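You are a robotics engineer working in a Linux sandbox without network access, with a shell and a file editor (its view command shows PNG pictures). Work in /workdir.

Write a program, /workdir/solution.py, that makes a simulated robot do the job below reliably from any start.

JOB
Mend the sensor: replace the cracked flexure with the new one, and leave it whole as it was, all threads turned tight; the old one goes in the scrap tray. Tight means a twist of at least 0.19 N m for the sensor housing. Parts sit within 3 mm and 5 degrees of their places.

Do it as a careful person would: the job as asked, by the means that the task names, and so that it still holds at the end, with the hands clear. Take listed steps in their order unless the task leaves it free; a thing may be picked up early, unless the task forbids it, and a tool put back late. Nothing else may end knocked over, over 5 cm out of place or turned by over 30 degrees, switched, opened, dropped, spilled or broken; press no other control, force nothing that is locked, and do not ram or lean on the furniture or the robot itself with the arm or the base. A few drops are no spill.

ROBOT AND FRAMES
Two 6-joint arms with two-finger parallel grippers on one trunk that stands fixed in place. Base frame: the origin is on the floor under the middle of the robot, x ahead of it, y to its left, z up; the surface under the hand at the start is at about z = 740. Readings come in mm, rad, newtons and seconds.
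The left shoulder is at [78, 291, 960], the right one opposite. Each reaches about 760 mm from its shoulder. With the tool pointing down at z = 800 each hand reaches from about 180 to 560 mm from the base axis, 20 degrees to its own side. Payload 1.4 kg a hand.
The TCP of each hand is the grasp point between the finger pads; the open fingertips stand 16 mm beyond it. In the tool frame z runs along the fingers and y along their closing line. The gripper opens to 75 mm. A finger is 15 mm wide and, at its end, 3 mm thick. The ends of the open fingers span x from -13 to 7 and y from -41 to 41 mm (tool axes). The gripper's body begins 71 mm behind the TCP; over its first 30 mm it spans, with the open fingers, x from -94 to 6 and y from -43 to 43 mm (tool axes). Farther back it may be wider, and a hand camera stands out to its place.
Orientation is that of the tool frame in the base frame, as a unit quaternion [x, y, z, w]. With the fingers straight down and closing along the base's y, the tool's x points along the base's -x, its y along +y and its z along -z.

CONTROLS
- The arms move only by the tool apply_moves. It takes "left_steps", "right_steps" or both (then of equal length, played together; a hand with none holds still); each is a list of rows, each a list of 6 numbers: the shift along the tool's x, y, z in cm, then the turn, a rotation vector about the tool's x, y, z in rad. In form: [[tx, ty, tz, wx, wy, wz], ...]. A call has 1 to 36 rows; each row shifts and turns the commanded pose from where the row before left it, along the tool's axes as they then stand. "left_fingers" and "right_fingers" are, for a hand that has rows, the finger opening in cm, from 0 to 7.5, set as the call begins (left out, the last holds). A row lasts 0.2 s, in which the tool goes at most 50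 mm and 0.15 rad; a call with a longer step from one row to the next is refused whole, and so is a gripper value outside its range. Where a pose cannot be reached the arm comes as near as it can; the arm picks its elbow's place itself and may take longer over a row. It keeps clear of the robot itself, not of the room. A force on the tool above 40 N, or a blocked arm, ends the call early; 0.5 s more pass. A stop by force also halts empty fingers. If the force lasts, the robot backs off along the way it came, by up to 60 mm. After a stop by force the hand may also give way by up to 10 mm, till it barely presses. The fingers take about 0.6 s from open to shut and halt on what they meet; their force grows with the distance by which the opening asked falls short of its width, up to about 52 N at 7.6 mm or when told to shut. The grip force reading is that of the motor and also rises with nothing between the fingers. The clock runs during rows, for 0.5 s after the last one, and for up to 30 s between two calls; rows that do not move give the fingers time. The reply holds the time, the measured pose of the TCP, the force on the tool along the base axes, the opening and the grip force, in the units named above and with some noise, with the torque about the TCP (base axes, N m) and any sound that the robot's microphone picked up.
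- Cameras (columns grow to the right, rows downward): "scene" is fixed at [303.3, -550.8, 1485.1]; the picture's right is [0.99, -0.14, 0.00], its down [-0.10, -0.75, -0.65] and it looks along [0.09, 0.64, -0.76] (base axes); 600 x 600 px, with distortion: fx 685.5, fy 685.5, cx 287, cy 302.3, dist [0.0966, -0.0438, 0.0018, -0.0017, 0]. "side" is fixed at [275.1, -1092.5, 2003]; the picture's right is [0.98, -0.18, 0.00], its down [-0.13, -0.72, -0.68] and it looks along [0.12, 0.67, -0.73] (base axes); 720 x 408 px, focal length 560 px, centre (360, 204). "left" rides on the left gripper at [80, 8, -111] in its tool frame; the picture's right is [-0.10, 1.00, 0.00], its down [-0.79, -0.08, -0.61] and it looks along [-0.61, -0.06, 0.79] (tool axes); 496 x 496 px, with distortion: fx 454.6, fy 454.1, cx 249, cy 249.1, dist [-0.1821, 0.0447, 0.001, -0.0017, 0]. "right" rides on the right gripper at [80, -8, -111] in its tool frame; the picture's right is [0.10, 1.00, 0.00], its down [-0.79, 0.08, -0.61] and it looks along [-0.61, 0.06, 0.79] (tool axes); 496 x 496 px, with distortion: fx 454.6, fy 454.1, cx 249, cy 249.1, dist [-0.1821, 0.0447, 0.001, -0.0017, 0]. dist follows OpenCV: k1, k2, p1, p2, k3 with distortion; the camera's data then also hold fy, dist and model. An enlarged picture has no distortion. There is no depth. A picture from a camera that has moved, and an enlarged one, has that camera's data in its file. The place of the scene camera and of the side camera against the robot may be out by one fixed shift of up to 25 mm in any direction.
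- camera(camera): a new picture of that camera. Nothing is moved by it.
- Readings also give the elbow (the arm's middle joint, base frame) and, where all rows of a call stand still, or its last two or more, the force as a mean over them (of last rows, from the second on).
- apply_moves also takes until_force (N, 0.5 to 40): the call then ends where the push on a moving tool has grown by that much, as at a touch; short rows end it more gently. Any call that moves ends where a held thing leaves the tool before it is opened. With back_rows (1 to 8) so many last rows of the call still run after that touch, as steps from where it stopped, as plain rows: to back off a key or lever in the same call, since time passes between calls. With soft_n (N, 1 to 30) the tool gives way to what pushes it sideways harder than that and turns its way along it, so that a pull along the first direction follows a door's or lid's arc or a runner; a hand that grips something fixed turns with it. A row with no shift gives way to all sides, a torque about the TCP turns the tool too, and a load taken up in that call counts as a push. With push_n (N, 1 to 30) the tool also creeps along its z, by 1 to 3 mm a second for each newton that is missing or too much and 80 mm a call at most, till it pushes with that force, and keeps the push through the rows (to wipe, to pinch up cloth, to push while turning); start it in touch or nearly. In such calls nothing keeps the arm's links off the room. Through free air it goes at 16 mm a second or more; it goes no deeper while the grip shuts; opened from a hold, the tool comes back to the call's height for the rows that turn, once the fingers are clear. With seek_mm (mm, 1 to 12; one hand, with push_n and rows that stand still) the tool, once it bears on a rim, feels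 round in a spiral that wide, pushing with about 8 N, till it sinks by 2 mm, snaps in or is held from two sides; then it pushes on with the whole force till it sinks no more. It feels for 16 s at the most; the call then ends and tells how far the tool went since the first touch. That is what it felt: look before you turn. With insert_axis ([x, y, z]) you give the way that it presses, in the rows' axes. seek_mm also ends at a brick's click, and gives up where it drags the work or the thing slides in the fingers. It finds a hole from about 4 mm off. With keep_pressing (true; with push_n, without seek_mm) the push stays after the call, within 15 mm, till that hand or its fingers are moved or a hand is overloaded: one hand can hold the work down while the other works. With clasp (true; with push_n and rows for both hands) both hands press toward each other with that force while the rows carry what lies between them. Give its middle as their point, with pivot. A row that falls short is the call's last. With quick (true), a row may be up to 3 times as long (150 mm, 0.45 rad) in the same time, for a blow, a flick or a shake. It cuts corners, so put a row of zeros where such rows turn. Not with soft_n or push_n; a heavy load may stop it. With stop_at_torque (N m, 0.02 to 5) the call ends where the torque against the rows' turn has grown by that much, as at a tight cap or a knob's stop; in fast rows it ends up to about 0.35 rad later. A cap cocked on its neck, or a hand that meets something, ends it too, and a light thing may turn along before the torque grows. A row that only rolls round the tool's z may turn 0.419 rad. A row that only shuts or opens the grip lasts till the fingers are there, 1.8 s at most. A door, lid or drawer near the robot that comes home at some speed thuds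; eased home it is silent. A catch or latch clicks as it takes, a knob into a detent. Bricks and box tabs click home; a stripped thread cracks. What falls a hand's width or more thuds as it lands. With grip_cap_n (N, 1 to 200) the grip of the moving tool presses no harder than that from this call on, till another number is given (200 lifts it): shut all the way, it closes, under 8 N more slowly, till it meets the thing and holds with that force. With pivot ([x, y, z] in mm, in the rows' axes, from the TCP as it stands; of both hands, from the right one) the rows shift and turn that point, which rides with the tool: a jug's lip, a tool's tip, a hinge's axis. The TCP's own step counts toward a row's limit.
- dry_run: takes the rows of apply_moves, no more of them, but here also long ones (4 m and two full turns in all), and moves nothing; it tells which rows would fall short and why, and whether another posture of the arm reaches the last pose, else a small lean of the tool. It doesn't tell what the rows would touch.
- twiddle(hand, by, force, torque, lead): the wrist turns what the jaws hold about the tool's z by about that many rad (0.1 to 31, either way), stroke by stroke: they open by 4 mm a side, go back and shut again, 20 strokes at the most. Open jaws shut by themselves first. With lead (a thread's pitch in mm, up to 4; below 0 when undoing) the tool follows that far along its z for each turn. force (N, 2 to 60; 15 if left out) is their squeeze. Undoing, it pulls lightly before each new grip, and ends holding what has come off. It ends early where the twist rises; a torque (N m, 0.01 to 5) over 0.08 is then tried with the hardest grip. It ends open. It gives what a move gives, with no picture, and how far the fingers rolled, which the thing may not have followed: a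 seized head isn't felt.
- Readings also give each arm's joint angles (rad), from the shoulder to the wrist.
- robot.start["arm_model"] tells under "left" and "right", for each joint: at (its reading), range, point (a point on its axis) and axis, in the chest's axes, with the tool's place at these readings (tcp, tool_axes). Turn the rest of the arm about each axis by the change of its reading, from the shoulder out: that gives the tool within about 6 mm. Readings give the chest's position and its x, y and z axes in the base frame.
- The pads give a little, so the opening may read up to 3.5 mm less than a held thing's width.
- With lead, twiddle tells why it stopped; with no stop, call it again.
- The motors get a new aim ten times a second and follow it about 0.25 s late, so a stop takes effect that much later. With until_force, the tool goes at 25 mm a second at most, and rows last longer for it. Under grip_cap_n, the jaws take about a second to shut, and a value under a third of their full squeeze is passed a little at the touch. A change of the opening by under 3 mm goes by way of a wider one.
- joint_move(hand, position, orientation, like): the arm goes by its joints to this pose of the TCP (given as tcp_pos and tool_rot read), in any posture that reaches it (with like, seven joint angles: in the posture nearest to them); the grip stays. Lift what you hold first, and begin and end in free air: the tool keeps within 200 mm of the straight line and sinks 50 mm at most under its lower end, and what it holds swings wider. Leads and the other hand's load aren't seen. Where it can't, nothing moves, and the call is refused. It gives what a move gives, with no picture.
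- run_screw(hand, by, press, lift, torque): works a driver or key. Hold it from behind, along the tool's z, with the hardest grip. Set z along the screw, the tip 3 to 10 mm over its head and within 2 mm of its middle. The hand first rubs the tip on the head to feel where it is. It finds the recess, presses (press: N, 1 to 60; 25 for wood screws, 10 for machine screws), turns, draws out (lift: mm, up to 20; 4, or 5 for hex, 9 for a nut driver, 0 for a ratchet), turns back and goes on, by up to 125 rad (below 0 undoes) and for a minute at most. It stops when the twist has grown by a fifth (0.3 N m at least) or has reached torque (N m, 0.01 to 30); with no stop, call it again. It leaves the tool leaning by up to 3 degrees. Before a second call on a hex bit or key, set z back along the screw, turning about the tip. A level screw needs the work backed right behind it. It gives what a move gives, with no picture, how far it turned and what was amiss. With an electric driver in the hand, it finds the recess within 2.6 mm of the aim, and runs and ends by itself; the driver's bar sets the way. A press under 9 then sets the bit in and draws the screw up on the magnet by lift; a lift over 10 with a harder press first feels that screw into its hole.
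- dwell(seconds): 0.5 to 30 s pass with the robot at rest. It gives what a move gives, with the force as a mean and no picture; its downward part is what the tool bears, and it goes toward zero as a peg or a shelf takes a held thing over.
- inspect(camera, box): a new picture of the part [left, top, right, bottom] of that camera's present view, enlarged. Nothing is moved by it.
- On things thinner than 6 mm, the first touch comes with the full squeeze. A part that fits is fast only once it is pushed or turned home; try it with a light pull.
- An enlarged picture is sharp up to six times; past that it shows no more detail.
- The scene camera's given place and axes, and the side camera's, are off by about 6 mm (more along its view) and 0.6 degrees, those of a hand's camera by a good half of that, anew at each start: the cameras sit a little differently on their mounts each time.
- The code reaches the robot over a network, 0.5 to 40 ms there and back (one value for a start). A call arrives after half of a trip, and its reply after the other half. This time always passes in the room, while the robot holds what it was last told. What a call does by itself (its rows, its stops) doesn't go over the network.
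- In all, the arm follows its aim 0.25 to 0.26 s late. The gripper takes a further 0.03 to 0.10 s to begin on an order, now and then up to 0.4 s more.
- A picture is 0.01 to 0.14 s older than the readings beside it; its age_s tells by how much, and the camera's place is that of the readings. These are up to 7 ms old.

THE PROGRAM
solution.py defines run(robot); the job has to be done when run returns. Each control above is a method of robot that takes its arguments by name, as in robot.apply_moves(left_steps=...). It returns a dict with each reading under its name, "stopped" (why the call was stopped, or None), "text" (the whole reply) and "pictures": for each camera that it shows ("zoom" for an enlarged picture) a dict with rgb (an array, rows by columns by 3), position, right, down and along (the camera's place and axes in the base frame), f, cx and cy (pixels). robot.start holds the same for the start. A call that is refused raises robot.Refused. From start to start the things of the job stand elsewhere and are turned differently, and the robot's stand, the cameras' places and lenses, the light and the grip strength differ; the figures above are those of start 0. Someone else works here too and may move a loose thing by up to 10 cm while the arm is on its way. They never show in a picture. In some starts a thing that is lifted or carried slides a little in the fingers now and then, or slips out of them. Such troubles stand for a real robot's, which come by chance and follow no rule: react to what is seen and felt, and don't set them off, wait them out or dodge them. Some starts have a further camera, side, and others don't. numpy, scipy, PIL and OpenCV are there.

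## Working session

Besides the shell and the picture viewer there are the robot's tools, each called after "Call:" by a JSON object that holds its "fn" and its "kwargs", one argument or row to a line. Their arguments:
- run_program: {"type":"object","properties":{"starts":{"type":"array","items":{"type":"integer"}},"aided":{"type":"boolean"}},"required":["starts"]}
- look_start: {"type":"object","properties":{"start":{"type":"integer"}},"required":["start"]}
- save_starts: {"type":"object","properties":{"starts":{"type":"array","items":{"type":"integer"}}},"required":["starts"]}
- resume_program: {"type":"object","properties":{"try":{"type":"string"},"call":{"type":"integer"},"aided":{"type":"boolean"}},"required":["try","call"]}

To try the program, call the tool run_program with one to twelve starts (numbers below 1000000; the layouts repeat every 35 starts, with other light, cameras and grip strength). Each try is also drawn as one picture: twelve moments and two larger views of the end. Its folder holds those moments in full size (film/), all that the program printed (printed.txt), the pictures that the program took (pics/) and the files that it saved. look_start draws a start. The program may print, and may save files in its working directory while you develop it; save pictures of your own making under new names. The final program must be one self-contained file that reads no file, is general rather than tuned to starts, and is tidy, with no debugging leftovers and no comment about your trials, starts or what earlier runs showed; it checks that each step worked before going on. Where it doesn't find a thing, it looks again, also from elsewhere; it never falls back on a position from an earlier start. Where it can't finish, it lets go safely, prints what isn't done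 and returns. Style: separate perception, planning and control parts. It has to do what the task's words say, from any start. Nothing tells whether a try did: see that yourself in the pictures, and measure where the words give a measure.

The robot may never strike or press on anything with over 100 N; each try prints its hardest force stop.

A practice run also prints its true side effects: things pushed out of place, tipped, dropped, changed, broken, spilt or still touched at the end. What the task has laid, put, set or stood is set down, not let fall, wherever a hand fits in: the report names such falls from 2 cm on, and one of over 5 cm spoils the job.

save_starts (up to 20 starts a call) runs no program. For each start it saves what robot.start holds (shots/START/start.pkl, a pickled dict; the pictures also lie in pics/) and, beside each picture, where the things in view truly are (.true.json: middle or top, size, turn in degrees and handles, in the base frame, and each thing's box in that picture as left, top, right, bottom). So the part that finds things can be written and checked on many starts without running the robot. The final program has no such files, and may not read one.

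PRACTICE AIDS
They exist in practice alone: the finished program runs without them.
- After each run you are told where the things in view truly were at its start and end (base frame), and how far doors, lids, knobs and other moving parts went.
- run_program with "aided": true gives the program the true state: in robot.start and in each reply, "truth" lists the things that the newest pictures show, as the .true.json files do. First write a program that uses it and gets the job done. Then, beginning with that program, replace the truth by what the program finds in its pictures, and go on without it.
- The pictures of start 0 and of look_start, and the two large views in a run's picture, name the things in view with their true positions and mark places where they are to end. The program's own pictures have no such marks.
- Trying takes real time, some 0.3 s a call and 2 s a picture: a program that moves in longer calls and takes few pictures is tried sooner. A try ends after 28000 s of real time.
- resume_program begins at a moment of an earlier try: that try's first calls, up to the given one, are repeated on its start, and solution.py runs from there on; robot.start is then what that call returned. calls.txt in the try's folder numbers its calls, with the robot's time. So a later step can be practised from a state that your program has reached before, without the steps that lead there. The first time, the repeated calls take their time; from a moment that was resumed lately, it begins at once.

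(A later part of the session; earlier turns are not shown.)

```bash
cd /workdir; sed -n 1,420p src/c_vision.py
```

```text
# ====================================================================== perception

class View:
    """A picture with its lens; place is the camera's pose in the work frame."""

    def __init__(self, picture):
        self.rgb = np.asarray(picture["rgb"])
        self.size = np.array(self.rgb.shape[1::-1])
        axes = np.array([picture["right"], picture["down"], picture["along"]], float).T
        self.place = pose(picture["position"], rot(rotvec(axes)))
        self.focal = np.array([picture["f"], picture.get("fy", picture["f"])], float)
        self.centre = np.array([picture["cx"], picture["cy"]], float) - 0.5
        self.dist = np.array(picture.get("dist", [0] * 5), float)
        self.image = balanced(cv2.GaussianBlur(np.sqrt(self.rgb.astype(np.float32) / 255), (0, 0), 0.7))
        self.blocked = np.zeros(self.rgb.shape[:2], np.uint8)

    def pixels(self, Q):
        """Pixels of points in the camera's frame."""
        depth = np.maximum(Q[..., 2], 1e-3)
        x, y = Q[..., 0] / depth, Q[..., 1] / depth
        r = np.minimum(x * x + y * y, 1.2)
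        k1, k2, p1, p2, k3 = self.dist
        gain = 1 + r * (k1 + r * (k2 + r * k3))
        bent = [x * gain + 2 * p1 * x * y + p2 * (r + 2 * x * x), y * gain + p1 * (r + 2 * y * y) + 2 * p2 * x * y]
        return np.clip(np.stack(bent, -1) * self.focal + self.centre, -2e4, 2e4)

    def project(self, points):
        """Pixels of points in the work frame."""
        return self.pixels(apply(inv(self.place), points))

    def shows(self, uv):
        """Which pixels lie in the picture and are not blocked."""
        inside = (uv > 3).all(-1) & (uv < self.size - 4).all(-1)
        ij = np.clip(np.round(uv), 0, self.size - 1).astype(int)
        return inside & (self.blocked[ij[..., 1], ij[..., 0]] == 0)

    def block(self, points):
        """Rule out the part of the picture that a convex body with these corners covers."""
        cv2.fillConvexPoly(self.blocked, cv2.convexHull(self.project(points).astype(np.int32)), 1)

    def without(self, bodies):
        """The same view with these bodies blocked too, as far as they lie ahead of the camera."""
        view = copy.copy(self)
        view.blocked = self.blocked.copy()
        for points in bodies:
            if apply(inv(self.place), points)[:, 2].min() > 20:
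                view.block(points)
        return view

    def aim_at(self, z):
        """The point at height z in the middle of the picture's upper half."""
        way = self.place[:3, :3] @ [0, -0.15, 1]
        return self.place[:3, 3] + way * (z - self.place[2, 3]) / min(way[2], -0.5)

    def sample(self, uv):
        uv = uv.astype(np.float32)
        return cv2.remap(self.image, uv[..., 0], uv[..., 1], cv2.INTER_LINEAR, borderMode=cv2.BORDER_REPLICATE)

    def from_above(self, centre, half, step):
        """The level through centre, redrawn as seen from above: its points, their colours, which are seen."""
        ticks = np.arange(-(half // step), half // step + 1) * step
        points = np.stack(np.meshgrid(ticks, ticks, [0], indexing="ij"), -1)[:, :, 0] + np.asarray(centre, float)
        uv = self.project(points)
        return points, self.sample(uv), self.shows(uv)

    def edge_near(self, uv, normals, polarity, reach):
        """Distance along each normal to the best edge, and that edge's contrast."""
        count = int(np.ceil(reach * 2)) + 3
        steps = np.arange(-count, count + 1) * 0.5
        grid, along = uv[:, None] + steps[None, :, None] * normals[:, None], normals[:, None, ::-1] * [-1, 1]
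        profile = sum(self.sample(grid + a * along) for a in (-1.5, 0, 1.5)) / 3
        slope, steps = profile[:, 2:] - profile[:, :-2], steps[1:-1]
        size = np.where(slope.sum(2) * polarity[:, None] < 0, 0, np.linalg.norm(slope, axis=2) / np.sqrt(3))
        peak = np.zeros(size.shape, bool)
        peak[:, 1:-1] = (size[:, 1:-1] >= size[:, :-2]) & (size[:, 1:-1] > size[:, 2:])
        best = np.argmax(peak * size * np.exp(-(steps / reach) ** 2), 1).clip(1, len(steps) - 2)
        rows = np.arange(len(best))
        a, b, c = size[rows, best - 1], size[rows, best], size[rows, best + 1]
        between = np.clip(0.25 * (a - c) / np.minimum(a - 2 * b + c, -1e-9), -0.5, 0.5)
        return steps[best] + between, b * peak[rows, best]


# ---- edge models: each maps the eye, in the model's frame, to edge points, their outward
# normals and their polarity (1: brighter outside, 0: either)

def edge_set(groups):
    """Join groups of (points, normals, polarity, which of them count)."""
    return (np.vstack([P[keep] for P, _, _, keep in groups]), np.vstack([N[keep] for _, N, _, keep in groups]),
            np.concatenate([np.full(int(keep.sum()), float(sign)) for _, _, sign, keep in groups]))


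def round_model(solids, marks=(), screens=(), boxes=()):
    """Cylinders with marks on them; screens hide edges, boxes are dark against the table."""
    rims = {}
    for solid in solids:
        for z in solid.rims():
            rims.setdefault((round(solid.radius / 2 - 0.1), round(z)), round_mark(solid.radius - 0.05, z, solid.xy))
    level, out = joined([*rims.values(), *marks])

    def model(eye):
        P, N = joined([(level, across(level, out, eye)), *(solid.sides(eye) for solid in solids)])
        groups = [(P, N, 0, in_sight(P, eye, solids, -0.45) & in_sight(P, eye, screens, 0.2))]
        for box in boxes:
            P, N = box.outline(eye)
            others = [*solids, *screens, *(b for b in boxes if b is not box)]
            groups.append((P, N, 1, in_sight(P, eye, others, 1.5, np.inf)))
        return edge_set(groups)
    return model


def base_model(tower, unsure=()):
    """The base with the parts on it; the unsure ones only hide what lies behind them."""
    sure = [part for part in tower if part not in unsure]
    screens = [Cylinder(solid.radius + 1, solid.low, solid.high + 6) for solid in stacked(list(unsure), 0)[0]]
    solids, marks = stacked(sure, 0) if HOUSING not in unsure else ([], [])
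    return round_model([COLLAR, *([] if HOUSING in tower else PINS), *solids], marks, [BOSS, *screens], PLATE)


FINGER_EDGES = [((3.9, 0, 16), (-3.5, 0, 16), 5, (0, -1, 0)), ((-6.2, 0, 14.8), (-20.9, 0, -2.4), 16, (0, -1, 0)),
                ((6, 3.27, 12.9), (6, 7.3, -9.2), 12, (0, 1, 0)), ((5.6, 0.8, 16.2), (5.8, 1.8, 16.4), 3, (0, 0, 1))]
FINGER_HULLS = [[(7, -0.5, 17.5), (-6, -0.5, 17.5), (7, 3.6, 17.5), (7, 9, -13), (7, -0.5, -13), (-31, -0.5, -13)],
                [(7, 8.5, -11), (7, -0.5, -11), (-29, -0.5, -11), (7, 33, -62), (7, -0.5, -62), (-72, -0.5, -62)]]
PALM = [(x, y, z) for x in (-90, 8) for y in (-50, 50) for z in (-62, -70)]


def on_finger(points, gap, side):
    return (np.asarray(points, float) + [0, gap / 2, 0]) * [1, side, 1]


def finger_model(gap):
    def model(eye):
        groups = []
        for side, (a, b, count, out) in itertools.product((-1, 1), FINGER_EDGES):
            P = on_finger(np.linspace(a, b, count), gap, side)
            N = unit(np.cross(P[-1] - P[0], P - eye))
            groups.append((P, N * np.sign(N @ (np.array(out) * [1, side, 1]))[:, None], 1, np.ones(count, bool)))
        return edge_set(groups)
    return model


def block_gripper(view, tool, gap):
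    for side, hull in itertools.product((-1, 1), FINGER_HULLS):
        view.block(apply(tool, on_finger(hull, gap, side)))
    view.block(apply(tool, PALM))


# ---- fitting a model to a picture

def spread(*deviations):
    return np.diag(np.square(deviations))


def turned(doubt, R):
    """The covariance of three shifts and three turns, in the axes that R leads to."""
    axes = np.kron(np.eye(2), R)
    return axes @ doubt @ axes.T


class Fit:
    """Pose T of a model in the work frame, found by drawing its edges onto the picture's.

    The guess holds with the covariance doubt (three shifts, three turns about the point pivot,
    in the model's axes). share tells how many of the edges in view were found.
    """

    def __init__(self, view, model, guess, doubt, reaches, pivot=(0, 0, 0), start=np.zeros(6)):
        pivot, prior, camera = np.array(pivot, float), np.linalg.inv(doubt), inv(view.place)
        self.T, self.share, self.count, self.cov = self.stepped(guess, start, pivot), 0.0, 0, doubt
        slack = max(0.8, 0.33 * view.focal[0] / max(50.0, norm(apply(camera @ guess, pivot))))
        for reach in np.array(reaches) * slack / 0.8:
            P, uv, normals, polarity = self.edges(view, model)
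            if len(P) < 12:
                return
            shift, contrast = view.edge_near(uv, normals, polarity, reach)
            found, trust = uv + shift[:, None] * normals, np.clip((contrast - 0.004) / 0.016, 0, 1)
            for scale in np.maximum(reach * np.array([0.5, 0.4, 0.3]), 0.6 * slack):
                local = camera @ self.T
                Q = apply(local, P)
                uv = view.pixels(Q)
                miss = ((found - uv) * normals).sum(1)
                G = ((view.pixels(Q + 0.01 * local[:3, :3].T[:, None]) - uv) * normals).sum(2).T / 0.01
                J, weight = np.c_[G, np.cross(P - pivot, G)], trust / (1 + (miss / scale) ** 2) ** 2 / scale ** 2
                drift = inv(guess) @ self.T
                H = J.T @ (J * weight[:, None]) + prior
                pull = prior @ np.r_[apply(drift, pivot) - pivot, rotvec(drift[:3, :3])]
                self.T = self.stepped(self.T, np.linalg.solve(H, J.T @ (weight * miss) - pull), pivot)
        good = (np.abs(((found - view.project(apply(self.T, P))) * normals).sum(1)) < 1.3 * slack) & (trust > 0.15)
        self.points, self.good = P, good
        if pull @ doubt @ pull < 30:
            self.share, self.count, self.cov = good.mean(), int(good.sum()), np.linalg.inv(H)

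    @staticmethod
    def stepped(T, step, pivot):
        return T @ pose(step[:3] + pivot, rot(step[3:])) @ pose(-pivot)

    def holds(self, share, count):
        return self.share >= share and self.count >= count

    @property
    def merit(self):
        return self.count * self.share ** 2

    def edges(self, view, model):
        local = inv(view.place) @ self.T
        P, N, polarity = model(inv(local)[:3, 3])
        Q, M = apply(local, P), N @ local[:3, :3].T
        uv = view.pixels(Q)
        normals = unit(view.pixels(Q + 0.1 * unit(np.cross(M, Q))) - uv)[:, ::-1] * [1, -1]
        normals *= np.sign(((view.pixels(Q + 0.1 * M) - uv) * normals).sum(1))[:, None]
        seen = view.shows(uv) & (Q[:, 2] > 10)
        return P[seen], uv[seen], normals[seen], polarity[seen]


NARROW, WIDE = (4, 3, 2, 1.5, 1.5), (14, 10, 7, 5, 3, 2, 1.5, 1.5)


def best_of(fits):
    return max(fits, key=lambda fit: fit.merit, default=None)


def best_fit(view, model, guess, doubt, pivot=(0, 0, 0), tries=8, enough=0.85, credit=lambda T: 1.0):
    """Fit from the guess and from poses scattered round it, until one explains the picture well.

    credit rates a pose by other signs than the edges.
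    """
    rng, best = np.random.default_rng(0), None
    scattered = ((WIDE[1:], 0.7 * rng.multivariate_normal(np.zeros(6), doubt)) for _ in range(tries))
    for reaches, start in [(NARROW, np.zeros(6)), (WIDE, np.zeros(6)), *scattered]:
        if start.any() and best.share > enough:
            break
        fit = Fit(view, model, guess, doubt, reaches, pivot, start)
        fit.share *= credit(fit.T)
        best = best_of([best or fit, fit])
    return best


def fit_mount(view, mount, gap):
    """The tool as its own camera sees it, from the outline of the open fingers."""
    doubt, tool = spread(4, 4, 4, 0.003, 0.003, 0.003), view.place @ inv(mount)
    return best_of([Fit(view, finger_model(gap), tool, doubt, WIDE[2:], mount[:3, 3], np.r_[shift, 0, 0, 0])
                    for shift in itertools.product((-5, 0, 5), (-4, 0, 4), (-4, 4))])


# ---- colours

TABLE_HUES = (0.12, -0.19)


def hues(colours):
    """log(red / green) and log(blue / green)."""
    level = np.log(colours ** 2 + 0.008)
    return level[..., 0] - level[..., 1], level[..., 2] - level[..., 1]


def balanced(image):
    """The picture without its colour cast, which the table shows."""
    red, blue = hues(image)
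    table = (np.abs(red - TABLE_HUES[0]) < 0.3) & (np.abs(blue - TABLE_HUES[1]) < 0.3) & (image.mean(2) > 0.45)
    if table.mean() < 0.05:
        return image
    cast = np.array([np.median(red[table]) - TABLE_HUES[0], 0, np.median(blue[table]) - TABLE_HUES[1]])
    return image * np.exp(-cast / 2).astype(np.float32)


def coloured(colours, name):
    red, blue = hues(colours)
    kinds = {"red": red > 0.65, "blue": (red < -0.2) & (blue > 0.1), "green": (red < -0.12) & (blue <= 0.1),
             "warm": (red > 0.12) & (red <= 0.65) & (blue < -0.38)}
    return kinds[name] if name in kinds else ~np.any(list(kinds.values()), 0)


def colour_share(view, points, name):
    uv = view.project(points)
    uv = uv[view.shows(uv)]
    return coloured(view.sample(uv[None])[0], name).mean() if len(uv) > 3 else np.nan


def colours_match(view, pile, T):
    """Whether each part of the pile shows its colour, were the pile at T."""
    eye = apply(inv(T), view.place[:3, 3])
    for part in pile.parts:
        body = part.body.shifted(part.seat - pile.foot.seat)
        if part is STYLUS:
            points = circle(1.5, 8) + RUBY.centre + (part.seat - pile.foot.seat) * UP
        else:
            points = np.vstack([circle(body.radius, 60) + (body.low + body.high) / 2 * UP,
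                                circle(body.radius - 2.5, 40 * part.pinned) + body.high * UP])
            points = points[in_sight(points, eye, pile.solids, -0.45)]
        if colour_share(view, apply(T, points), part.colour) < 0.25:
            return False
    return pile.foot is not HOUSING or lid_matches(view, T, eye)


def lid_matches(view, T, eye):
    """Whether an end of the housing shows, and is pale if it is the lid or dark if it is the mouth."""
    lid = eye[2] > HOUSING.middle[2]
    face = circle(17, 24) + lid * HOUSING.height * UP
    uv = view.project(apply(T, face))
    if unit(eye - face.mean(0))[2] * (1 if lid else -1) < 0.2 or view.shows(uv).sum() < 8:
        return False
    colours = view.sample(uv[view.shows(uv)][None])[0]
    return ((coloured(colours, "plain") & (colours.mean(1) > 0.33)).mean() > 0.5) == lid


# ---- finding things from a rough idea of where they are

def peaks(score, count, spacing):
    """Indices of the highest, well separated values in a stack of maps."""
    top, found = score.max(0), []
    for _ in range(count):
        i, j = np.unravel_index(np.argmax(top), top.shape)
        found.append((int(np.argmax(score[:, i, j])), i, j, top[i, j]))
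        top[max(0, i - spacing):i + spacing, max(0, j - spacing):j + spacing] = -np.inf
    return found


def match_outline(view, mark, centre, half, yaws=(0.0,), step=1.0, count=4):
    """Places and yaws near centre at which the picture has edges like the level outline mark."""
    (P, out), centre = mark, np.array(centre, float)
    pad, bins = int(np.abs(P[:, :2]).max() * 1.42 / step) + 2, 12
    points, colours, seen = view.from_above(centre + P[0, 2] * UP, half + pad * step, step)
    slopes = np.stack([cv2.Sobel(colours, cv2.CV_32F, k, 1 - k) for k in (0, 1)], -1) / 8
    slopes = np.take_along_axis(slopes, np.linalg.norm(slopes, axis=3).argmax(2)[..., None, None], 2)[:, :, 0]
    size, angle = np.linalg.norm(slopes, axis=2), np.arctan2(slopes[..., 1], slopes[..., 0])
    size = size / (size + 0.012) * cv2.erode(seen.astype(np.uint8), np.ones((3, 3)))
    maps = [cv2.GaussianBlur((size * np.cos(2 * (angle - k * np.pi / bins))).astype(np.float32), (0, 0), 0.6)
            for k in range(bins)]
    maps = [(m + cv2.dilate(m, np.ones((3, 3)))) / 2 for m in maps]
    width = len(points) - 2 * pad
    score = np.zeros((len(yaws), width, width), np.float32)
    for k, yaw in enumerate(yaws):
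        cells = np.round(P @ rot(yaw * UP).T / step).astype(int) + pad
        kinds = np.round((np.arctan2(out[:, 1], out[:, 0]) + yaw) * bins / np.pi).astype(int) % bins
        for (i, j, _), kind in zip(cells, kinds):
            score[k] += maps[kind][i:i + width, j:j + width]
    return [(upright([*points[i + pad, j + pad, :2], centre[2]], yaws[k]), value / len(P))
            for k, i, j, value in peaks(score, count, int(6 / step) + 1) if value / len(P) > 0.08]


def match_patch(view, colour, size, z, centre, half, step=3.0):
    """Pose on the table of a rectangle of this colour near centre, and how well it matches."""
    points, colours, seen = view.from_above([*centre[:2], z], half + max(size), step)
    votes = np.where(coloured(colours, colour), 1, -1).astype(np.float32) * seen
    ticks = np.arange(-int(norm(size) / step) - 5, int(norm(size) / step) + 6) * step
    cells = np.stack(np.meshgrid(ticks, ticks, indexing="ij"), -1)
    yaws, score = np.arange(0, np.pi / 2 if size[0] == size[1] else np.pi, np.pi / 36), []
    for yaw in yaws:
        excess = (np.abs(cells @ rot(yaw * UP)[:2, :2]) - size).max(-1)
        kernel = np.where(excess < 0, 1, np.where(excess < 15, -1, 0)).astype(np.float32)
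        score.append(cv2.filter2D(votes, -1, kernel / np.abs(kernel).sum(), borderType=cv2.BORDER_CONSTANT))
    k, i, j, value = peaks(np.array(score), 1, 1)[0]
    return upright([*points[i, j, :2], TABLE], yaws[k]), value


def find_base(view, tower, yaws, unsure=()):
    """The sensor's base anywhere in the picture, though the camera's place is only roughly known."""
    points, colours, seen = view.from_above([*view.aim_at(TABLE)[:2], TABLE + 12], 380, 4.0)
    if not seen.any():
        return None
    light = colours.mean(2)
    dark = cv2.blur(((light < 0.8 * np.median(light[seen])) & seen).astype(np.float32), (25, 25))
    around = cv2.blur(((light < 0.8 * np.median(light[seen])) & seen).astype(np.float32), (45, 45))
    model, fits = base_model(tower, unsure), []
    for _, i, j, _ in peaks((dark - around)[None], 3, 20):
        found = [match for dz in (-14, 0, 14) for match in match_outline(
            view, polygon_mark(PLATE_OUTLINE, 8, 4), slid(view, points[i, j], TABLE + dz), 56, yaws, 2.0, 1)]
        for T, _ in sorted(found, key=lambda match: -match[1])[:2]:
            fits.append(best_fit(view, model, T, spread(6, 6, 10, 0.06, 0.06, 0.06), tries=5))
        if fits and best_of(fits).share > 0.8 and best_of(fits).count > 150:
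            break
    return best_of(fits)


def slid(view, point, z):
    """The point at height z on the same line of sight."""
    eye = view.place[:3, 3]
    return eye + (point - eye) * (z - eye[2]) / (point[2] - eye[2])


def screens_of(pile, depth):
    """What hides the foot of a pile that sits so deep in its place."""
    return [Cylinder(SOCKET.radius, 0, depth)] if pile.foot is STYLUS and depth else []


def fit_pile(view, pile, T, doubt, screens=(), tries=6):
    """Refine the pose T of a pile; doubt is given in the work frame's axes.

    In a stack, the gauge board's green band tells the rings' edges apart.
    """
    def credit(T):
        if GAUGE not in pile.parts or len(pile.parts) == 1:
            return 1.0
        out, height = circle(1.0, 40), GAUGE.seat - pile.foot.seat
        out = out[out @ unit(apply(inv(T), view.place[:3, 3])) > 0.25]
        band = np.vstack([out * GAUGE.body.radius + (height + z) * UP for z in (3, 9)])
        return 0.55 + 0.6 * np.nan_to_num(colour_share(view, apply(T, band), "green"), nan=0.75)

    model = round_model(pile.solids, pile.marks, screens)
    return best_fit(view, model, T, turned(doubt, T[:3, :3].T), pile.foot.middle, tries, credit=credit)


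def find_standing(view, pile, centre, half, lean, yaw):
    """Fits of a pile that stands within half of centre, its yaw given as near to yaw as its symmetry lets."""
    top = pile.parts[-1]
    face, rise = top.body, top.seat - pile.foot.seat
    rim = round_mark(face.radius - 0.2, face.high + rise)
    pattern = joined([rim, *((P + rise * UP, out) for P, out in top.marks if P[0, 2] > 0)])
    yaws = yaw + np.arange(-12, 12) * np.pi / 24 if top.pinned else (yaw,)
    for rough, _ in match_outline(view, rim if top.pinned else pattern, centre, half, count=3 if half < 60 else 8):
        for T, _ in match_outline(view, pattern, rough[:3, 3], 3, yaws, count=1):
            turns = (0, wrap(yaw_of(T) + np.pi / 2 - yaw, np.pi) + yaw - yaw_of(T)) if top.pinned else (0,)
            for turn in turns if colours_match(view, pile, T) else ():
                yield fit_pile(view, pile, spun(T, turn), spread(4, 4, 5, lean, lean, 0.1), tries=2)


def find_lying(view, pile, centre, half):
    """Fits of the housing or the stylus on its side, tried in all directions round each patch of its colour."""
    part, step = pile.foot, 1.5
```

```bash
cd /workdir; sed -n 420,484p src/c_vision.py; cat src/d_control.py
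```

```text
    part, step = pile.foot, 1.5
    spot, size, count = (RUBY.centre, 5, 48) if part is STYLUS else (part.middle, 35, 16)
    spot = apply(part.prone, spot)
    points, colours, seen = view.from_above([*centre[:2], TABLE + spot[2]], half, step)
    votes = (coloured(colours, part.colour) & seen).astype(np.float32)
    score = cv2.blur(votes, (size, size)) - cv2.blur(votes, (3 * size, 3 * size))
    for _, i, j, value in peaks(score[None], 3, 2 * size):
        guesses = [upright(points[i, j], yaw) @ pose(-spot) @ part.prone
                   for yaw in np.arange(count * (value > 0.3)) * 2 * np.pi / count]
        rough = [fit_pile(view, pile, T, spread(5, 5, 4, 0.05, 0.05, 4 / count), tries=0) for T in guesses]
        for fit in sorted(rough, key=lambda fit: -fit.merit)[:4]:
            yield fit_pile(view, pile, fit.T, spread(3, 3, 5, 0.1, 0.1, 0.1), tries=3)


def find_pile(view, pile, centre, half, yaw=0.0):
    """A pile within half of centre; a fallen one may also lie on other parts or on its side."""
    heights = (2, 13, 24) if pile.fallen and pile.foot.pinned else (2,)
    tries = [find_standing(view, pile, [*centre[:2], TABLE + z], half, 0.1 + 0.05 * pile.fallen, yaw) for z in heights]
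    if pile.fallen and not pile.foot.pinned:
        tries.insert(0, find_lying(view, pile, centre, half))
    fits = []
    for fit in itertools.chain(*tries):
        if colours_match(view, pile, fit.T) and -12 < apply(fit.T, pile.hull())[:, 2].min() - TABLE < 35:
            fits.append(fit)
            if fit.share > 0.85:
                break
    return best_of(fits)


def fit_spares(view, T):
    """Refine the spares board's pose; the fit counts for nothing unless the socket shows at the right end."""
    model = round_model([SOCKET], [round_mark(SOCKET_BORE, SOCKET.high, SOCKET.xy)], boxes=[SPARES])
    fit = best_fit(view, model, T, spread(4, 4, 3, 0.015, 0.015, 0.05), np.r_[SOCKET.xy, SOCKET.high], 4, 0.78)
    if fit.share and (fit.good & (fit.points[:, 2] > SPARES.top + 2)).sum() < 25:
        fit.share = 0.0
    return fit


def fit_tray(view, T):
    """Refine the tray's pose by the outline of its red against the table."""
    box, stencil = Box((-55, -55, 0), (55, 55, TRAY_WALL), 1.0), copy.copy(view)
    red = cv2.morphologyEx(np.clip(hues(view.image)[0], 0.35, 0.85), cv2.MORPH_CLOSE, np.ones((15, 15)))
    stencil.image = cv2.merge([cv2.GaussianBlur(1 - red, (0, 0), 1.0)] * 3)

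    def model(eye):
        P, N = box.outline(eye)
        return edge_set([(P, N, 1, np.abs(P[:, :2]).min(1) < 44)])
    doubt = spread(8, 8, 3, 0.015, 0.015, 0.08)
    fit = best_of([Fit(stencil, model, T, doubt, reaches) for reaches in (WIDE, (45, 30, 20, *WIDE))])
    if not colour_share(view, apply(fit.T, circle(42, 40) + TRAY_FLOOR * UP), "red") > 0.6:
        fit.share = 0.0
    return fit


def bare_table(view, centre, half, step):
    """Which cells of a grid round centre the picture shows as plain, empty table."""
    _, colours, seen = view.from_above(centre, half, step)
    colours = cv2.GaussianBlur(colours, (0, 0), 0.6)
    (red, blue), light = hues(colours), np.log(colours.mean(2) + 1e-3)
    beige = seen & (red > 0.02) & (red < 0.4) & (blue < -0.08) & (blue > -0.42)
    if beige.sum() < 100:
        return beige & False
    alike = np.hypot(red - np.median(red[beige]), blue - np.median(blue[beige])) < 0.1
    smooth = cv2.morphologyEx(light, cv2.MORPH_GRADIENT, np.ones((3, 3))) < 0.08
    return seen & alike & smooth & (light > np.median(light[beige]) - 0.3)


# ========================================================================= control

class Hand:
    """One arm. Its poses are the motors' readings, corrected by what its camera has shown of the base.

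    A Kalman filter holds that correction as offsets of the joints, of the tool and of the arm's
    foot, and a rest that only counts near the anchor, the reading at the last sighting.
    """

    SPREAD = np.repeat([0.03, 1.0, 0.004, 15.0, 0.02, 0.04, 1.0, 0.005], [6, 3, 3, 3, 2, 1, 3, 3])
    PLAY = spread(0.25, 0.25, 0.25, 0.0012, 0.0012, 0.0012)
    TOOL, FOOT, REST = slice(6, 12), slice(12, 18), slice(18, 24)

    def __init__(self, robot, side):
        self.robot, self.side, self.chain = robot, side, Chain(robot.start, side)
        self.error, self.doubt = np.zeros(24), np.diag(self.SPREAD ** 2)
        self.read(robot.start)
        self.aim, self.anchor, self.trim = self.reading, self.reading, np.zeros(6)
        self.mount, self.mounts = inv(self.reading) @ View(robot.start["pictures"][side]).place, []
        self.sightings = 0
        self.load = self.held = None  # the pile in the fingers, and its pose in the tool's frame
        self.blind = False  # whether the load is felt, but not recognised in the picture

    def read(self, reply):
        def value(name):
            return np.array(reply[f"{self.side}_{name}"], float)
        self.reading = pose(value("tcp_pos"), Rotation.from_quat(value("tool_rot")).as_matrix())
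        self.joints, self.twist = value("joint angles")[self.chain.used], value("torque")[2]
        self.gap = float(value("finger_gap"))
        self.reply = reply  #D

    # ---- where the tool truly is

    def nearness(self, readings):
        shift = np.linalg.norm(readings[:, :3, 3] - self.anchor[:3, 3], axis=1)
        turn = np.linalg.norm(rotvec(readings[:, :3, :3] @ self.anchor[:3, :3].T), axis=1)
        return np.exp(-(shift / 150) ** 2 - (turn / 0.7) ** 2)

    def terms(self, joints, readings):
        """How each entry of the filter displaces the tool."""
        return np.concatenate([self.chain.sensitivity(joints), self.nearness(readings)[:, None, None] * np.eye(6)], 2)

    @property
    def pose(self):
        return displaced(self.reading, self.terms(self.joints[None], self.reading[None])[0] @ self.error)

    @property
    def trunk(self):
        """The pose of the robot's own frame in the work frame."""
        shift, yaw = self.error[self.FOOT][:3], self.error[self.FOOT][5]
        return upright(shift + MIDDLE, yaw) @ pose(-MIDDLE)

    def as_read(self, poses):
        """The readings at which the tool is truly at these poses, and the joints' margin there."""
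        readings, (joints, miss) = poses, self.chain.inverse(poses)
        for _ in range(2):
            readings = displaced(poses, -self.terms(joints, readings) @ self.error)
            joints, miss = self.chain.inverse(readings, joints)
        return readings, self.chain.margin(joints) - miss / 20

    def carried_over(self):
        """The filter's state and doubt with the anchor moved here, and how that state displaces the tool."""
        keep, fresh = np.ones(24), np.zeros(24)
        keep[self.REST] = self.nearness(self.reading[None])[0]
        fresh[self.REST] = (1 - keep[self.REST] ** 2) * self.SPREAD[self.REST] ** 2
        terms = np.c_[self.chain.sensitivity(self.joints[None])[0], np.eye(6)]
        return self.error * keep, self.doubt * np.outer(keep, keep) + np.diag(fresh), terms

    def pose_doubt(self):
        _, doubt, terms = self.carried_over()
        return terms @ doubt @ terms.T + self.PLAY

    def learn(self, T, noise):
        """Take in that the tool is now truly at T, give or take the covariance noise."""
        miss, (error, doubt, terms) = offset(self.pose, T), self.carried_over()
        surprise = miss @ np.linalg.solve(self.pose_doubt() + noise, miss)
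        note('  learn', self.side, miss * DEG, 'surprise', surprise, 'noise', np.sqrt(np.diag(noise)) * DEG)  #D
        doubt[self.REST, self.REST] += np.diag(self.SPREAD[self.REST] ** 2) * np.clip(surprise / 15 - 1, 0, 10)
        gain = doubt @ terms.T @ np.linalg.inv(terms @ doubt @ terms.T + self.PLAY + noise)
        self.error, self.doubt, self.anchor = error + gain @ miss, doubt - gain @ terms @ doubt, self.reading
        self.sightings += 1

    def remount(self, mount):
        """Take in a measure of where the camera sits on the tool; the camera's own pose stays as it is."""
        self.mounts.append(mount)
        mean = displaced(self.mount, np.median([offset(self.mount, m) for m in self.mounts], 0))
        if self.sightings:
            self.error[self.TOOL] += offset(np.eye(4), self.mount @ inv(mean))
        self.mount = mean

    def look(self, picture=None):
        view = View(picture or self.robot.camera(camera=self.side)["pictures"][self.side])
        view.place = self.pose @ self.mount
        if self.gap > 73 and len(self.mounts) < 7:
            fingers = fit_mount(view, self.mount, self.gap)
            note('  mount', self.side, fingers.share, (inv(fingers.T) @ view.place)[:3, 3])  #D
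            if fingers.share > 0.75:
                self.remount(inv(fingers.T) @ view.place)
                view.place = self.pose @ self.mount
        block_gripper(view, self.pose, self.gap)
        return view

    # ---- moving

    def rows(self, start, aims):
        steps = [inv(last) @ aim for last, aim in zip([start, *aims], aims)]
        return {f"{self.side}_steps": [np.r_[step[:3, 3] / 10, rotvec(step[:3, :3])].tolist() for step in steps]}

    def play(self, aims, gap=None, **options):
        """Go through aims (poses as read). Tells whether the force or the twist asked for ended the way."""
        aims = [step for last, aim in zip([self.aim, *aims], aims) for step in line(last, aim, 45, 0.145)]
        if gap is not None:
            options[f"{self.side}_fingers"] = float(np.clip(gap, 0, 75)) / 10
        for first in range(0, len(aims), 36):
            start, part, width = self.aim, aims[first:first + 36], self.gap
            try:
                reply = self.robot.apply_moves(**self.rows(start, part), **options)
            except self.robot.Refused as refusal:
                raise Trouble(f"a move of the {self.side} hand was refused: {refusal}") from refusal
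            self.read(reply)
            self.aim, stopped = part[-1], reply.get("stopped")
            trace(self, part, options)  #D
            if stopped and "row's line" in stopped:
                self.aim = min([start, *line(start, self.aim, 0.25)], key=lambda T: norm(offset(T, self.reading)[:3]))
            elif stopped or norm(offset(self.aim, self.reading)[:3]) > 15:
                self.aim = self.reading
                if "amount asked" not in (stopped or ""):
                    raise Trouble(f"the {self.side} hand was stopped: {stopped or 'it fell short'}")
            if self.load and abs(self.gap - width) > 2.0:
                raise Trouble(f"the {self.load.name} has slipped")
            if stopped:
                return True
        return False

    def aims(self, poses):
        return list(displaced(self.as_read(np.array(poses))[0], self.trim))

    def follow(self, poses, **options):
        aims = self.aims(poses)
        return self.play([*aims, aims[-1]], **options)

    def go(self, T, pace=15.0, **options):
        aim = self.aims([T])[0]
        return self.play([*line(self.aim, aim, pace), aim], **options)

    def can_follow(self, poses):
        aims = self.aims(poses[::-1][::len(poses) // 36 + 1][::-1])
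        try:
            reply = self.robot.dry_run(**self.rows(self.aim, aims))
        except self.robot.Refused:
            return False
        if reply.get(f"{self.side} hand would fall short"): note('  DRY', reply['text'][:300])  #D
        return not reply.get(f"{self.side} hand would fall short")

    def start_afresh(self):
        """Drop the trim, and trust the reading if the command has drifted away from it."""
        lag, self.trim = offset(self.reading, self.aim), np.zeros(6)
        if norm(lag[:3]) > 6 or norm(lag[3:]) > 0.025:
            self.aim = self.reading

    def make_up(self):
        """Add to later aims the lag that the joints' friction now causes, other than in height."""
        limit = np.array([6, 6, 0, 0.04, 0.04, 0.04])
        self.trim = np.clip(offset(self.reading, self.aim), -limit, limit)

    def settle(self, T, within=0.7, height=True):
        """Work the tool to T against the joints' friction."""
        for _ in range(3):
            miss = offset(self.pose, T) * [1, 1, height, 1, 1, 1]
            if norm(miss[:2]) < within and abs(miss[2]) < within and norm(miss[3:]) < 0.015:
                break
            self.play([displaced(self.aim, miss)] * 2)
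        self.make_up()

    def shift(self, dz, pace=10.0, **options):
        """Go straight up or down from where the tool is."""
        here, there = self.as_read(np.array([self.pose, raised(self.pose, dz)]))[0]
        aim = displaced(self.aim, offset(here, there))
        return self.play([*line(self.aim, aim, pace), aim], **options)

    def open(self, gap):
        self.play([self.aim] * 3, gap)

    def close(self, force):
        self.play([self.aim] * 5, 0, grip_cap_n=force)
```

```bash
cd /workdir; cat src/e_planning.py
```

```text
# ======================================================================== planning

PINCH, WRIST = np.array([-1.0, 0, 11]), np.array([-44.0, 0, -240])
FINGERTIP = [(-4, 0, 16.3), (5.8, 0, 16.3)]
FAR, NEAR = 70.0, 28.0  # how far back from a grasp the hand stops to look
YAWS, PITCHES = np.arange(36) * np.pi / 18, np.array([-0.5, -0.35, -0.2, 0.0, 0.2, 0.35, 0.55, 0.7])
SLANTS = np.array([-0.7, -0.6, -0.5, -0.4, 0.5, 0.6, 0.7, 0.8, 0.9])  # pitches for standing up what lies on its side
HOPELESS = 100.0
TRUNK = [Box((-300, -450, 0), (164, 450, 868)), *(Cylinder(60, 0, 1060, (60, side * 300)) for side in (-1, 1))]


def hand_shape(gap):
    """The hand as points in the tool's frame, each with the radius of the matter round it."""
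    z = np.array([16.3, 10, 3, -10, -22, -35, -48, -62])
    back, thick = np.interp(-z, [-16.3, 10, 62], [-4, -27, -72]), np.interp(-z, [-16.3, 10, 62], [3.3, 7.5, 33])
    finger = np.vstack([np.c_[0 * z + 6, 0 * z, z], np.c_[0 * z + 6, thick, z], np.c_[back, 0 * z, z],
                        np.c_[back / 2, thick / 2, z]])
    shape = [(*point, 0) for side in (-1, 1) for point in on_finger(finger, gap, side)]
    shape += [(x, y, -82, 15) for x in (-80, -55, -30, -5) for y in (-55, -28, 0, 28, 55)]
    shape += [(80, -10, -126, 23), (80, 10, -126, 23), (103, 0, -137, 8)]
    shape += [(30, 0, -125, 30), (-44, 0, -150, 45), (-44, 0, -220, 45)]
    return np.array(shape)


def load_shape(hand):
    if hand.load is None:
        return np.zeros((0, 4))
    points = apply(hand.held, np.vstack([hand.load.hull(), np.zeros(3)]))
    return np.c_[points, np.zeros(len(points))]


def spread_over(poses, shape):
    return shape[:, :3] @ poses[:, :3, :3].transpose(0, 2, 1) + poses[:, None, :3, 3]


def headroom(poses, shape, things, margins):
    """How far a shape at each pose could sink before it comes, by each margin, too near a thing or meets the table."""
    points = spread_over(poses, shape)
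    low = points[..., 2] - shape[:, 3]
    room = np.tile(low.min(1) - TABLE, (len(margins), 1))
    for T, solids in things:
        local = apply(inv(T), points)
        for solid in solids:
            beside, over = solid.beside(local) - shape[:, 3], low - T[2, 3] - solid.top
            room = np.minimum(room, [np.where(beside < margin, over, np.inf).min(1) for margin in margins])
    return room


def grasp_of(part, yaw, pitch):
    """The tool's pose in the frame of a part that it holds."""
    T = tool_pose((0, 0, 0), yaw, pitch)
    return pose([*-apply(T, PINCH)[:2], part.tip - apply(T, FINGERTIP)[:, 2].min()]) @ T


def grasps_of(part, T):
    """Grasps of a part at the pose T, a row for each pitch and a column for each of YAWS, and their prices.

    A part on its side is taken with the fingers leaning towards its foot, so that the wrist can stand it up.
    """
    if lean_of(T) < 1.0:
        rows, price = [grasp_of(part, 0, pitch) for pitch in PITCHES], 3 * np.abs(PITCHES - 0.25)[:, None] + 0 * YAWS
    else:
        radius, towards_foot = part.body.radius, np.arctan2(-T[1, 2], -T[0, 2])
        frame = inv(T) @ upright(apply(T, part.middle) - (part.tip + min(radius - 3, 10)) * UP, towards_foot)
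        rows = [frame @ grasp_of(part, np.pi * (pitch < 0), pitch) for pitch in SLANTS]
        price = 5 * np.abs(np.abs(SLANTS) - 0.7)[:, None] + HOPELESS * (YAWS > 0)
    return np.array([upright((0, 0, 0), yaw) @ grasp for grasp in rows for yaw in YAWS]), price


class Site:
    """A place for a pile: its pose T there, and how deep it slides in. price makes a site less welcome."""

    def __init__(self, kind, T, depth=0.0, price=0.0):
        self.kind, self.T, self.depth, self.price = kind, T, depth, price

    @property
    def mouth(self):
        return self.T[2, 3] + self.depth

    def turns(self, pile):
        """The columns of YAWS by which a pile may be turned here. A stack goes back on the pins as it was."""
        if self.kind == "base" and pile.foot.pinned:
            return [0] if len(pile.parts) > 1 else [0, len(YAWS) // 2]
        return list(range(len(YAWS)))


class Bench:
    """What is known of the table and the things on it."""

    STEP, HALF = 5.0, 420.0

    def __init__(self, base):
        self.base, self.tower, self.piles = base, list(AS_FOUND), [Pile([NEW], None)]
        self.tray = self.spares = None
        self.unscrewed, self.tight = 0.0, True  # the housing: its turn from the tight seat, and whether that was felt
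        ticks = np.arange(-self.HALF, self.HALF + 1, self.STEP)
        self.cells = np.stack(np.meshgrid(ticks, ticks, [0], indexing="ij"), -1)[:, :, 0] + base[:3, 3]
        self.bare = np.zeros(self.cells.shape[:2], bool)

    def pile_of(self, part):
        return next((pile for pile in self.piles if part in pile.parts), None)

    def seat(self, part):
        """Where a part goes on the base; the housing only gets to the start of its thread."""
        height = part.seat + THREAD_LENGTH * (part is HOUSING)
        mouth = HOUSING.seat + HOUSING.height if part is STYLUS else PIN_TOP
        return Site("base", raised(self.base, height), mouth - height)

    def site(self, kind):
        if kind == "tray":
            return Site(kind, raised(self.tray, TRAY_FLOOR), TRAY_WALL - TRAY_FLOOR)
        return Site(kind, self.spares @ pose([*SOCKET.xy, SOCKET.low]), SOCKET.high - SOCKET.low)

    def fixtures(self):
        """Poses and solids of the base, the tray and the spares board, as far as they are found."""
        found = [(self.base, [*PLATE, COLLAR, BOSS, *PINS, *stacked(self.tower, 0)[0]]),
                 (self.tray, TRAY), (self.spares, [SPARES, SOCKET])]
        return [(at_height(T, TABLE), solids) for T, solids in found if T is not None]

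    def floor(self, point):
        """The height of the table, or of the fixture on it, under a point."""
        tops = [solids[0].top for T, solids in self.fixtures() if solids[0].beside(apply(inv(T), point)) < 0]
        return TABLE + max(tops, default=0)

    def grounded(self, pile, T):
        """The pose T of a pile, raised onto what it rests on if it was measured lower."""
        hull = apply(T, pile.hull())
        lowest = hull[hull[:, 2].argmin()]
        return raised(T, max(0, min(self.floor(lowest), self.floor(T[:3, 3])) - lowest[2] - 1))

    def astray(self):
        """The piles that lie on the base or, after a fall, on something else, the highest first."""
        def propped(pile):
            underside = pile.T[2, 3] + pile.foot.body.radius * np.sin(lean_of(pile.T))
            return pile.fallen and pile.foot.pinned and underside > self.floor(pile.T[:3, 3]) + 7

        piles = sorted((pile for pile in self.piles if pile.T is not None), key=lambda pile: -pile.T[2, 3])
        return [pile for pile in piles if apart(pile.T, self.base) < 60 or propped(pile)]

    def things(self, but=None):
        """Poses and solids of all that is known, or feared, to stand on the table."""
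        things = self.fixtures()
        for pile in (pile for pile in self.piles if pile is not but):
            for T in [site.T for site in pile.hints] if pile.T is None else [self.grounded(pile, pile.T)]:
                hull, middle = apply(T, pile.hull()), apply(T, pile.height / 2 * UP) * [1, 1, 0]
                radius = np.linalg.norm((hull - middle)[:, :2], axis=1).max()
                things.append((pose(middle), [Cylinder(radius, 0, hull[:, 2].max())]))
        return things

    def away_from(self, point):
        return np.linalg.norm((self.cells - point)[..., :2], axis=2)

    def on_table(self, point):
        """Whether bare table or known things surround a point, as they don't a picture on the leaflet."""
        around = np.abs(self.away_from(point) - 50) < 10
        return around.any() and (self.bare | (self.beside_things() < 14))[around].mean() > 0.3

    def beside_things(self):
        return np.min([solid.beside(apply(inv(T), self.cells)) for T, solids in self.things() for solid in solids], 0)

    def room_in(self, cells):
        return cv2.distanceTransform(cells.astype(np.uint8), cv2.DIST_L2, 5) * self.STEP

    def strangeness(self, points):
        """How much of each row of points hangs low over cells that show neither bare table nor a known thing."""
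        room = self.room_in(self.bare | (self.beside_things() < 14))
        ij = np.clip(np.round((points - self.cells[0, 0])[..., :2] / self.STEP), 0, len(room) - 1).astype(int)
        return ((room[ij[..., 0], ij[..., 1]] < 8) * np.exp((TABLE - points[..., 2]) / 25)).sum(1)

    def free_spots(self, count=5):
        """Roomy spots on the table near the base."""
        room = np.minimum(self.room_in(self.bare), self.beside_things() - 8)
        price = self.away_from(self.base[:3, 3]) / 100 + np.maximum(62 - room, 0) / 8 + HOPELESS * (room < 34)
        price += np.maximum(255 - self.cells[..., 0], 0) / 25 + np.maximum(self.cells[..., 0] - self.base[0, 3], 0) / 100
        return [Site("table", pose(self.cells[i, j]), price=-value)
                for _, i, j, value in peaks(-price[None], count, 9) if -value < HOPELESS]


class Planner:
    """Chooses hands, grasps, viewpoints and ways."""

    def __init__(self, hands, bench=None):
        self.hands, self.bench, self.failed = hands, bench, []

    def home(self, hand):
        return hand.trunk @ tool_pose([330, hand.chain.shoulder[1], 1130], 0.0, 0.8)

    def things(self, hand, but=None):
        return [(hand.trunk, TRUNK), *(self.bench.things(but) if self.bench else [])]

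    def strain(self, hand, poses, shape, but=None, clear=1.2):
        """What speaks against each pose: joints near their limits, the other arm's side, things, past failures."""
        readings, margin = hand.as_read(poses)
        strain = np.where(margin < 0.06, HOPELESS, 12 * np.maximum(0.35 - margin, 0) ** 1.5)
        strain += np.maximum(-np.sign(hand.chain.shoulder[1]) * poses[:, 1, 3] - 110, 0) / 50
        kept = strain < HOPELESS
        if kept.any():
            tight = headroom(poses[kept], shape, self.things(hand, but), (3, 8, 15)) < clear
            against = headroom(readings[kept], shape[shape[:, 3] > 0], [(np.eye(4), TRUNK)], (0,))[0] < 0
            strain[kept] += [HOPELESS, 2, 0.7] @ tight + HOPELESS * against
        for side, T in self.failed:
            if side == hand.side:
                turn = np.linalg.norm(rotvec(poses[:, :3, :3] @ T[:3, :3].T), axis=1)
                strain += 5 * np.exp(-(np.linalg.norm(poses[:, :3, 3] - T[:3, 3], axis=1) / 90) ** 2 - (turn / 0.3) ** 2)
        return strain

    def cost(self, hand, pile, T, grasps, depth):
        """The cost of each grasp for working on a pile at the pose T, coming, looking and going included."""
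        shape, tools = hand_shape(pile.opening), T @ grasps
        cost = self.strain(hand, tools, shape, pile)
        for stations in (backed(tools, FAR), raised(tools, depth + 25)):
            kept = cost < HOPELESS
            if kept.any():
                cost[kept] = np.maximum(cost[kept], self.strain(hand, stations[kept], shape, pile))
        target, eyes = apply(T, pile.foot.body.high * UP), (backed(tools, 40) @ hand.mount)[:, :3, 3]
        for F, solids in self.bench.things(pile):
            aside = [solid for solid in solids if solid.beside(apply(inv(F), target)) > 22]
            cost += 5 * ~in_sight(apply(inv(F), eyes), apply(inv(F), target), [s for s in aside if s.top + F[2, 3] > target[2] + 15], 12)
        return cost + 0.5 * self.bench.strangeness(spread_over(tools, shape))

    def taking(self, hand, pile):
        """The grasps of a pile where it lies, and the table of their costs."""
        T = self.bench.grounded(pile, pile.T)
        grasps, cost = grasps_of(pile.foot, T)
        open_ = cost < HOPELESS
        cost[open_] += self.cost(hand, pile, T, grasps[open_.ravel()], pile.depth)
        return grasps, cost

    def hems_in(self, other, pile):
        """Whether the pile would be much harder to take if the other one were on the bench too."""
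        without = min(self.taking(hand, pile)[1].min() for hand in self.hands)
        self.bench.piles.append(other)
        beside = min(self.taking(hand, pile)[1].min() for hand in self.hands)
        self.bench.piles.remove(other)
        note('hems in', without, beside)  #D
        return beside > without + 2.5

    def choose_grasp(self, pile, sites, busy):
        """The hand and the grasp that serve best both to take the pile and to bring it to one of the sites."""
        best = (HOPELESS, None, None)
        for hand in self.hands:
            grasps, take = self.taking(hand, pile)
            for site in sites if take.min() < best[0] else ():
                bring = self.cost(hand, pile, self.bench.grounded(pile, site.T), grasps, site.depth).reshape(take.shape)
                bring = np.min([np.roll(bring, -turn, 1) for turn in site.turns(pile)], 0)
                total = (take + bring).ravel() + site.price + 2.0 * (hand is not busy)
                best = min(best, (total.min(), hand, grasps[total.argmin()]), key=lambda choice: choice[0])
        note('grasp', pile.name, best[0], best[1] and best[1].side, best[1] and np.degrees(np.arcsin(-best[2][2, 0])))  #D
        return best[1:]

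    def choose_site(self, hand, sites, yaw=None):
        """The site for what the hand holds, and by how much the pile is to be turned in it."""
        pile, best = hand.load, (HOPELESS, None, None)
        for site in sites:
            turns = YAWS[site.turns(pile)]
            grasps = np.array([spun(pose(3 * UP), turn) for turn in turns]) @ inv(hand.held)
            cost = self.cost(hand, pile, self.bench.grounded(pile, site.T), grasps, site.depth) + site.price
            cost += 0.3 * np.abs(wrap(yaw_of(site.T @ grasps) - (yaw_of(hand.pose) if yaw is None else yaw)))
            best = min(best, (cost.min(), site, turns[cost.argmin()]), key=lambda choice: choice[0])
        note('site', pile.name, best[0], best[1] and (best[1].kind, best[1].T[:3, 3], best[2]))  #D
        return best[1:]

    def choose_arc(self, hands, busy):
        """The hand, the pitch and the widest range of yaws for turning the housing."""
        seat, pile, best = self.bench.seat(HOUSING), Pile([HOUSING], None), (0.0, None, 0.0, 0.0, 0.0)
        for hand, pitch in itertools.product(hands, (0.0, 0.2, 0.35)):
            yaws = hand.chain.bearing(seat.T[:3, 3]) + np.arange(-24, 25) * 0.1
            grasps = np.array([grasp_of(HOUSING, yaw, pitch) for yaw in yaws])
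            cost = self.cost(hand, pile, pose(seat.T[:3, 3]), grasps, seat.depth)
            for good, run in itertools.groupby(range(len(yaws)), lambda k: cost[k] < min(cost.min() + 1.3, HOPELESS)):
                run = list(run)
                worth = (min(len(run), 36) - 3 * cost[run].mean() - 8 * abs(pitch - 0.2) - 6 * (hand is not busy))
                if good and len(run) > 12 and worth + HOPELESS > best[0]:
                    spare = max(0, len(run) - 36) * 0.05
                    best = (worth + HOPELESS, hand, pitch, yaws[run[0]] + spare, yaws[run[-1]] - spare)
        if best[1] is None:
            raise Trouble("no hand has room to turn the housing")
        note('arc', best[0], best[1].side, *best[2:])  #D
        return best[1:]

    def viewpoint(self, hand, target, distance, swing=0.0, pitch=0.15):
        """A tool pose that has the target ahead of the fingers, turned by about swing from the arm's bearing."""
        ahead = apply(hand.mount, distance * unit(np.array([0.28, -0.34, 1] if hand.load else [0, -0.22, 1])))
        options = np.array(list(itertools.product(np.arange(-6, 7) * 0.3, (-0.5, -0.3, -0.1, 0.05, 0.2, 0.35, 0.5))))
        bearing = hand.chain.bearing(target)
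        poses = np.array([tool_pose(target, bearing + yaw, lean) for yaw, lean in options]) @ pose(-ahead)
        cost = self.strain(hand, poses, np.vstack([hand_shape(75), load_shape(hand)]), clear=20 if hand.load else 35)
        cost += np.abs(options[:, 0] - swing) + 3 * np.abs(options[:, 1] - pitch)
        cost += [20 * ~in_sight(target[None], eye, TRUNK, 10)[0] for eye in (poses @ hand.mount)[:, :3, 3]]
        return poses[cost.argmin()], cost.min()

    def routes(self, hand, goal):
        """Ways to the goal, the most direct first. A load stays as low as the things under it allow."""
        start, loaded = hand.pose, hand.load is not None
        pace, beside, over = (16, 18, 14) if loaded else (30, 28, 25)
        shape = np.vstack([hand_shape(hand.gap), load_shape(hand)])
        middle = (start[:3, 3] + goal[:3, 3]) / 2
        middle[0], middle[2] = np.clip(middle[0], 300, 400), max(middle[2], 860)
        via, routes = tool_pose(middle, hand.chain.bearing(middle), 0.25), []
        direct = [np.array(sweep(hand, start, goal, pivot, pace)) for pivot in (np.zeros(3), WRIST)]
        for poses in direct * loaded:
            poses[1:-1, 2, 3] = min(start[2, 3], goal[2, 3])
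        round_about = [np.array(sweep(hand, start, via, pivot, pace) + sweep(hand, via, goal, pivot, pace))
                       for pivot in (np.zeros(3), WRIST)]
        for rank, poses in enumerate([*direct, hand.chain.between(start, goal, pace), *round_about]):
            robot, *others = self.things(hand)
            room = np.minimum(headroom(poses, shape, [robot], (2,))[0] + 8, headroom(poses, shape, others, (beside,))[0])
            z = poses[:, 2, 3] + np.maximum(over - room, 0)
            steps = np.abs(np.arange(len(z)) - np.arange(len(z))[:, None])
            poses[:, 2, 3] = (z - 1.5 * pace * np.maximum(steps - 1, 0)).max(1)
            way = [*line(start, poses[0], pace), *poses, *line(poses[-1], goal, pace)]
            margin = hand.as_read(np.array(way[1:]))[1].min() if z.max() < 1200 else -np.inf
            routes.append((min(margin, 0.05) - 1e-3 * (rank > 1) - 1e-5 * len(way), way))
        return [way for margin, way in sorted(routes, key=lambda route: -route[0]) if margin > -0.1]


def sweep(hand, A, B, pivot, pace):
    """Poses from A to B: the tool's point pivot goes straight, and the wrist turns the way round that it can."""
    bearings = [hand.chain.bearing(T[:3, 3]) for T in (A, B)]
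    yaws = [bearing + wrap(yaw_of(T) - bearing) for T, bearing in zip((A, B), bearings)]
    A, B = (pose(apply(T, pivot), rot(-yaw * UP) @ T[:3, :3]) for T, yaw in zip((A, B), yaws))
    way, turn = offset(A, B), yaws[1] - yaws[0]
    count = int(max(1, norm(way[:3]) / pace, np.hypot(turn, norm(way[3:])) / 0.12)) + 1
    return [displaced(displaced(A, way * s), np.r_[0, 0, 0, 0, 0, yaws[0] + turn * s]) @ pose(-pivot)
            for s in np.linspace(0, 1, count + 1)]
```

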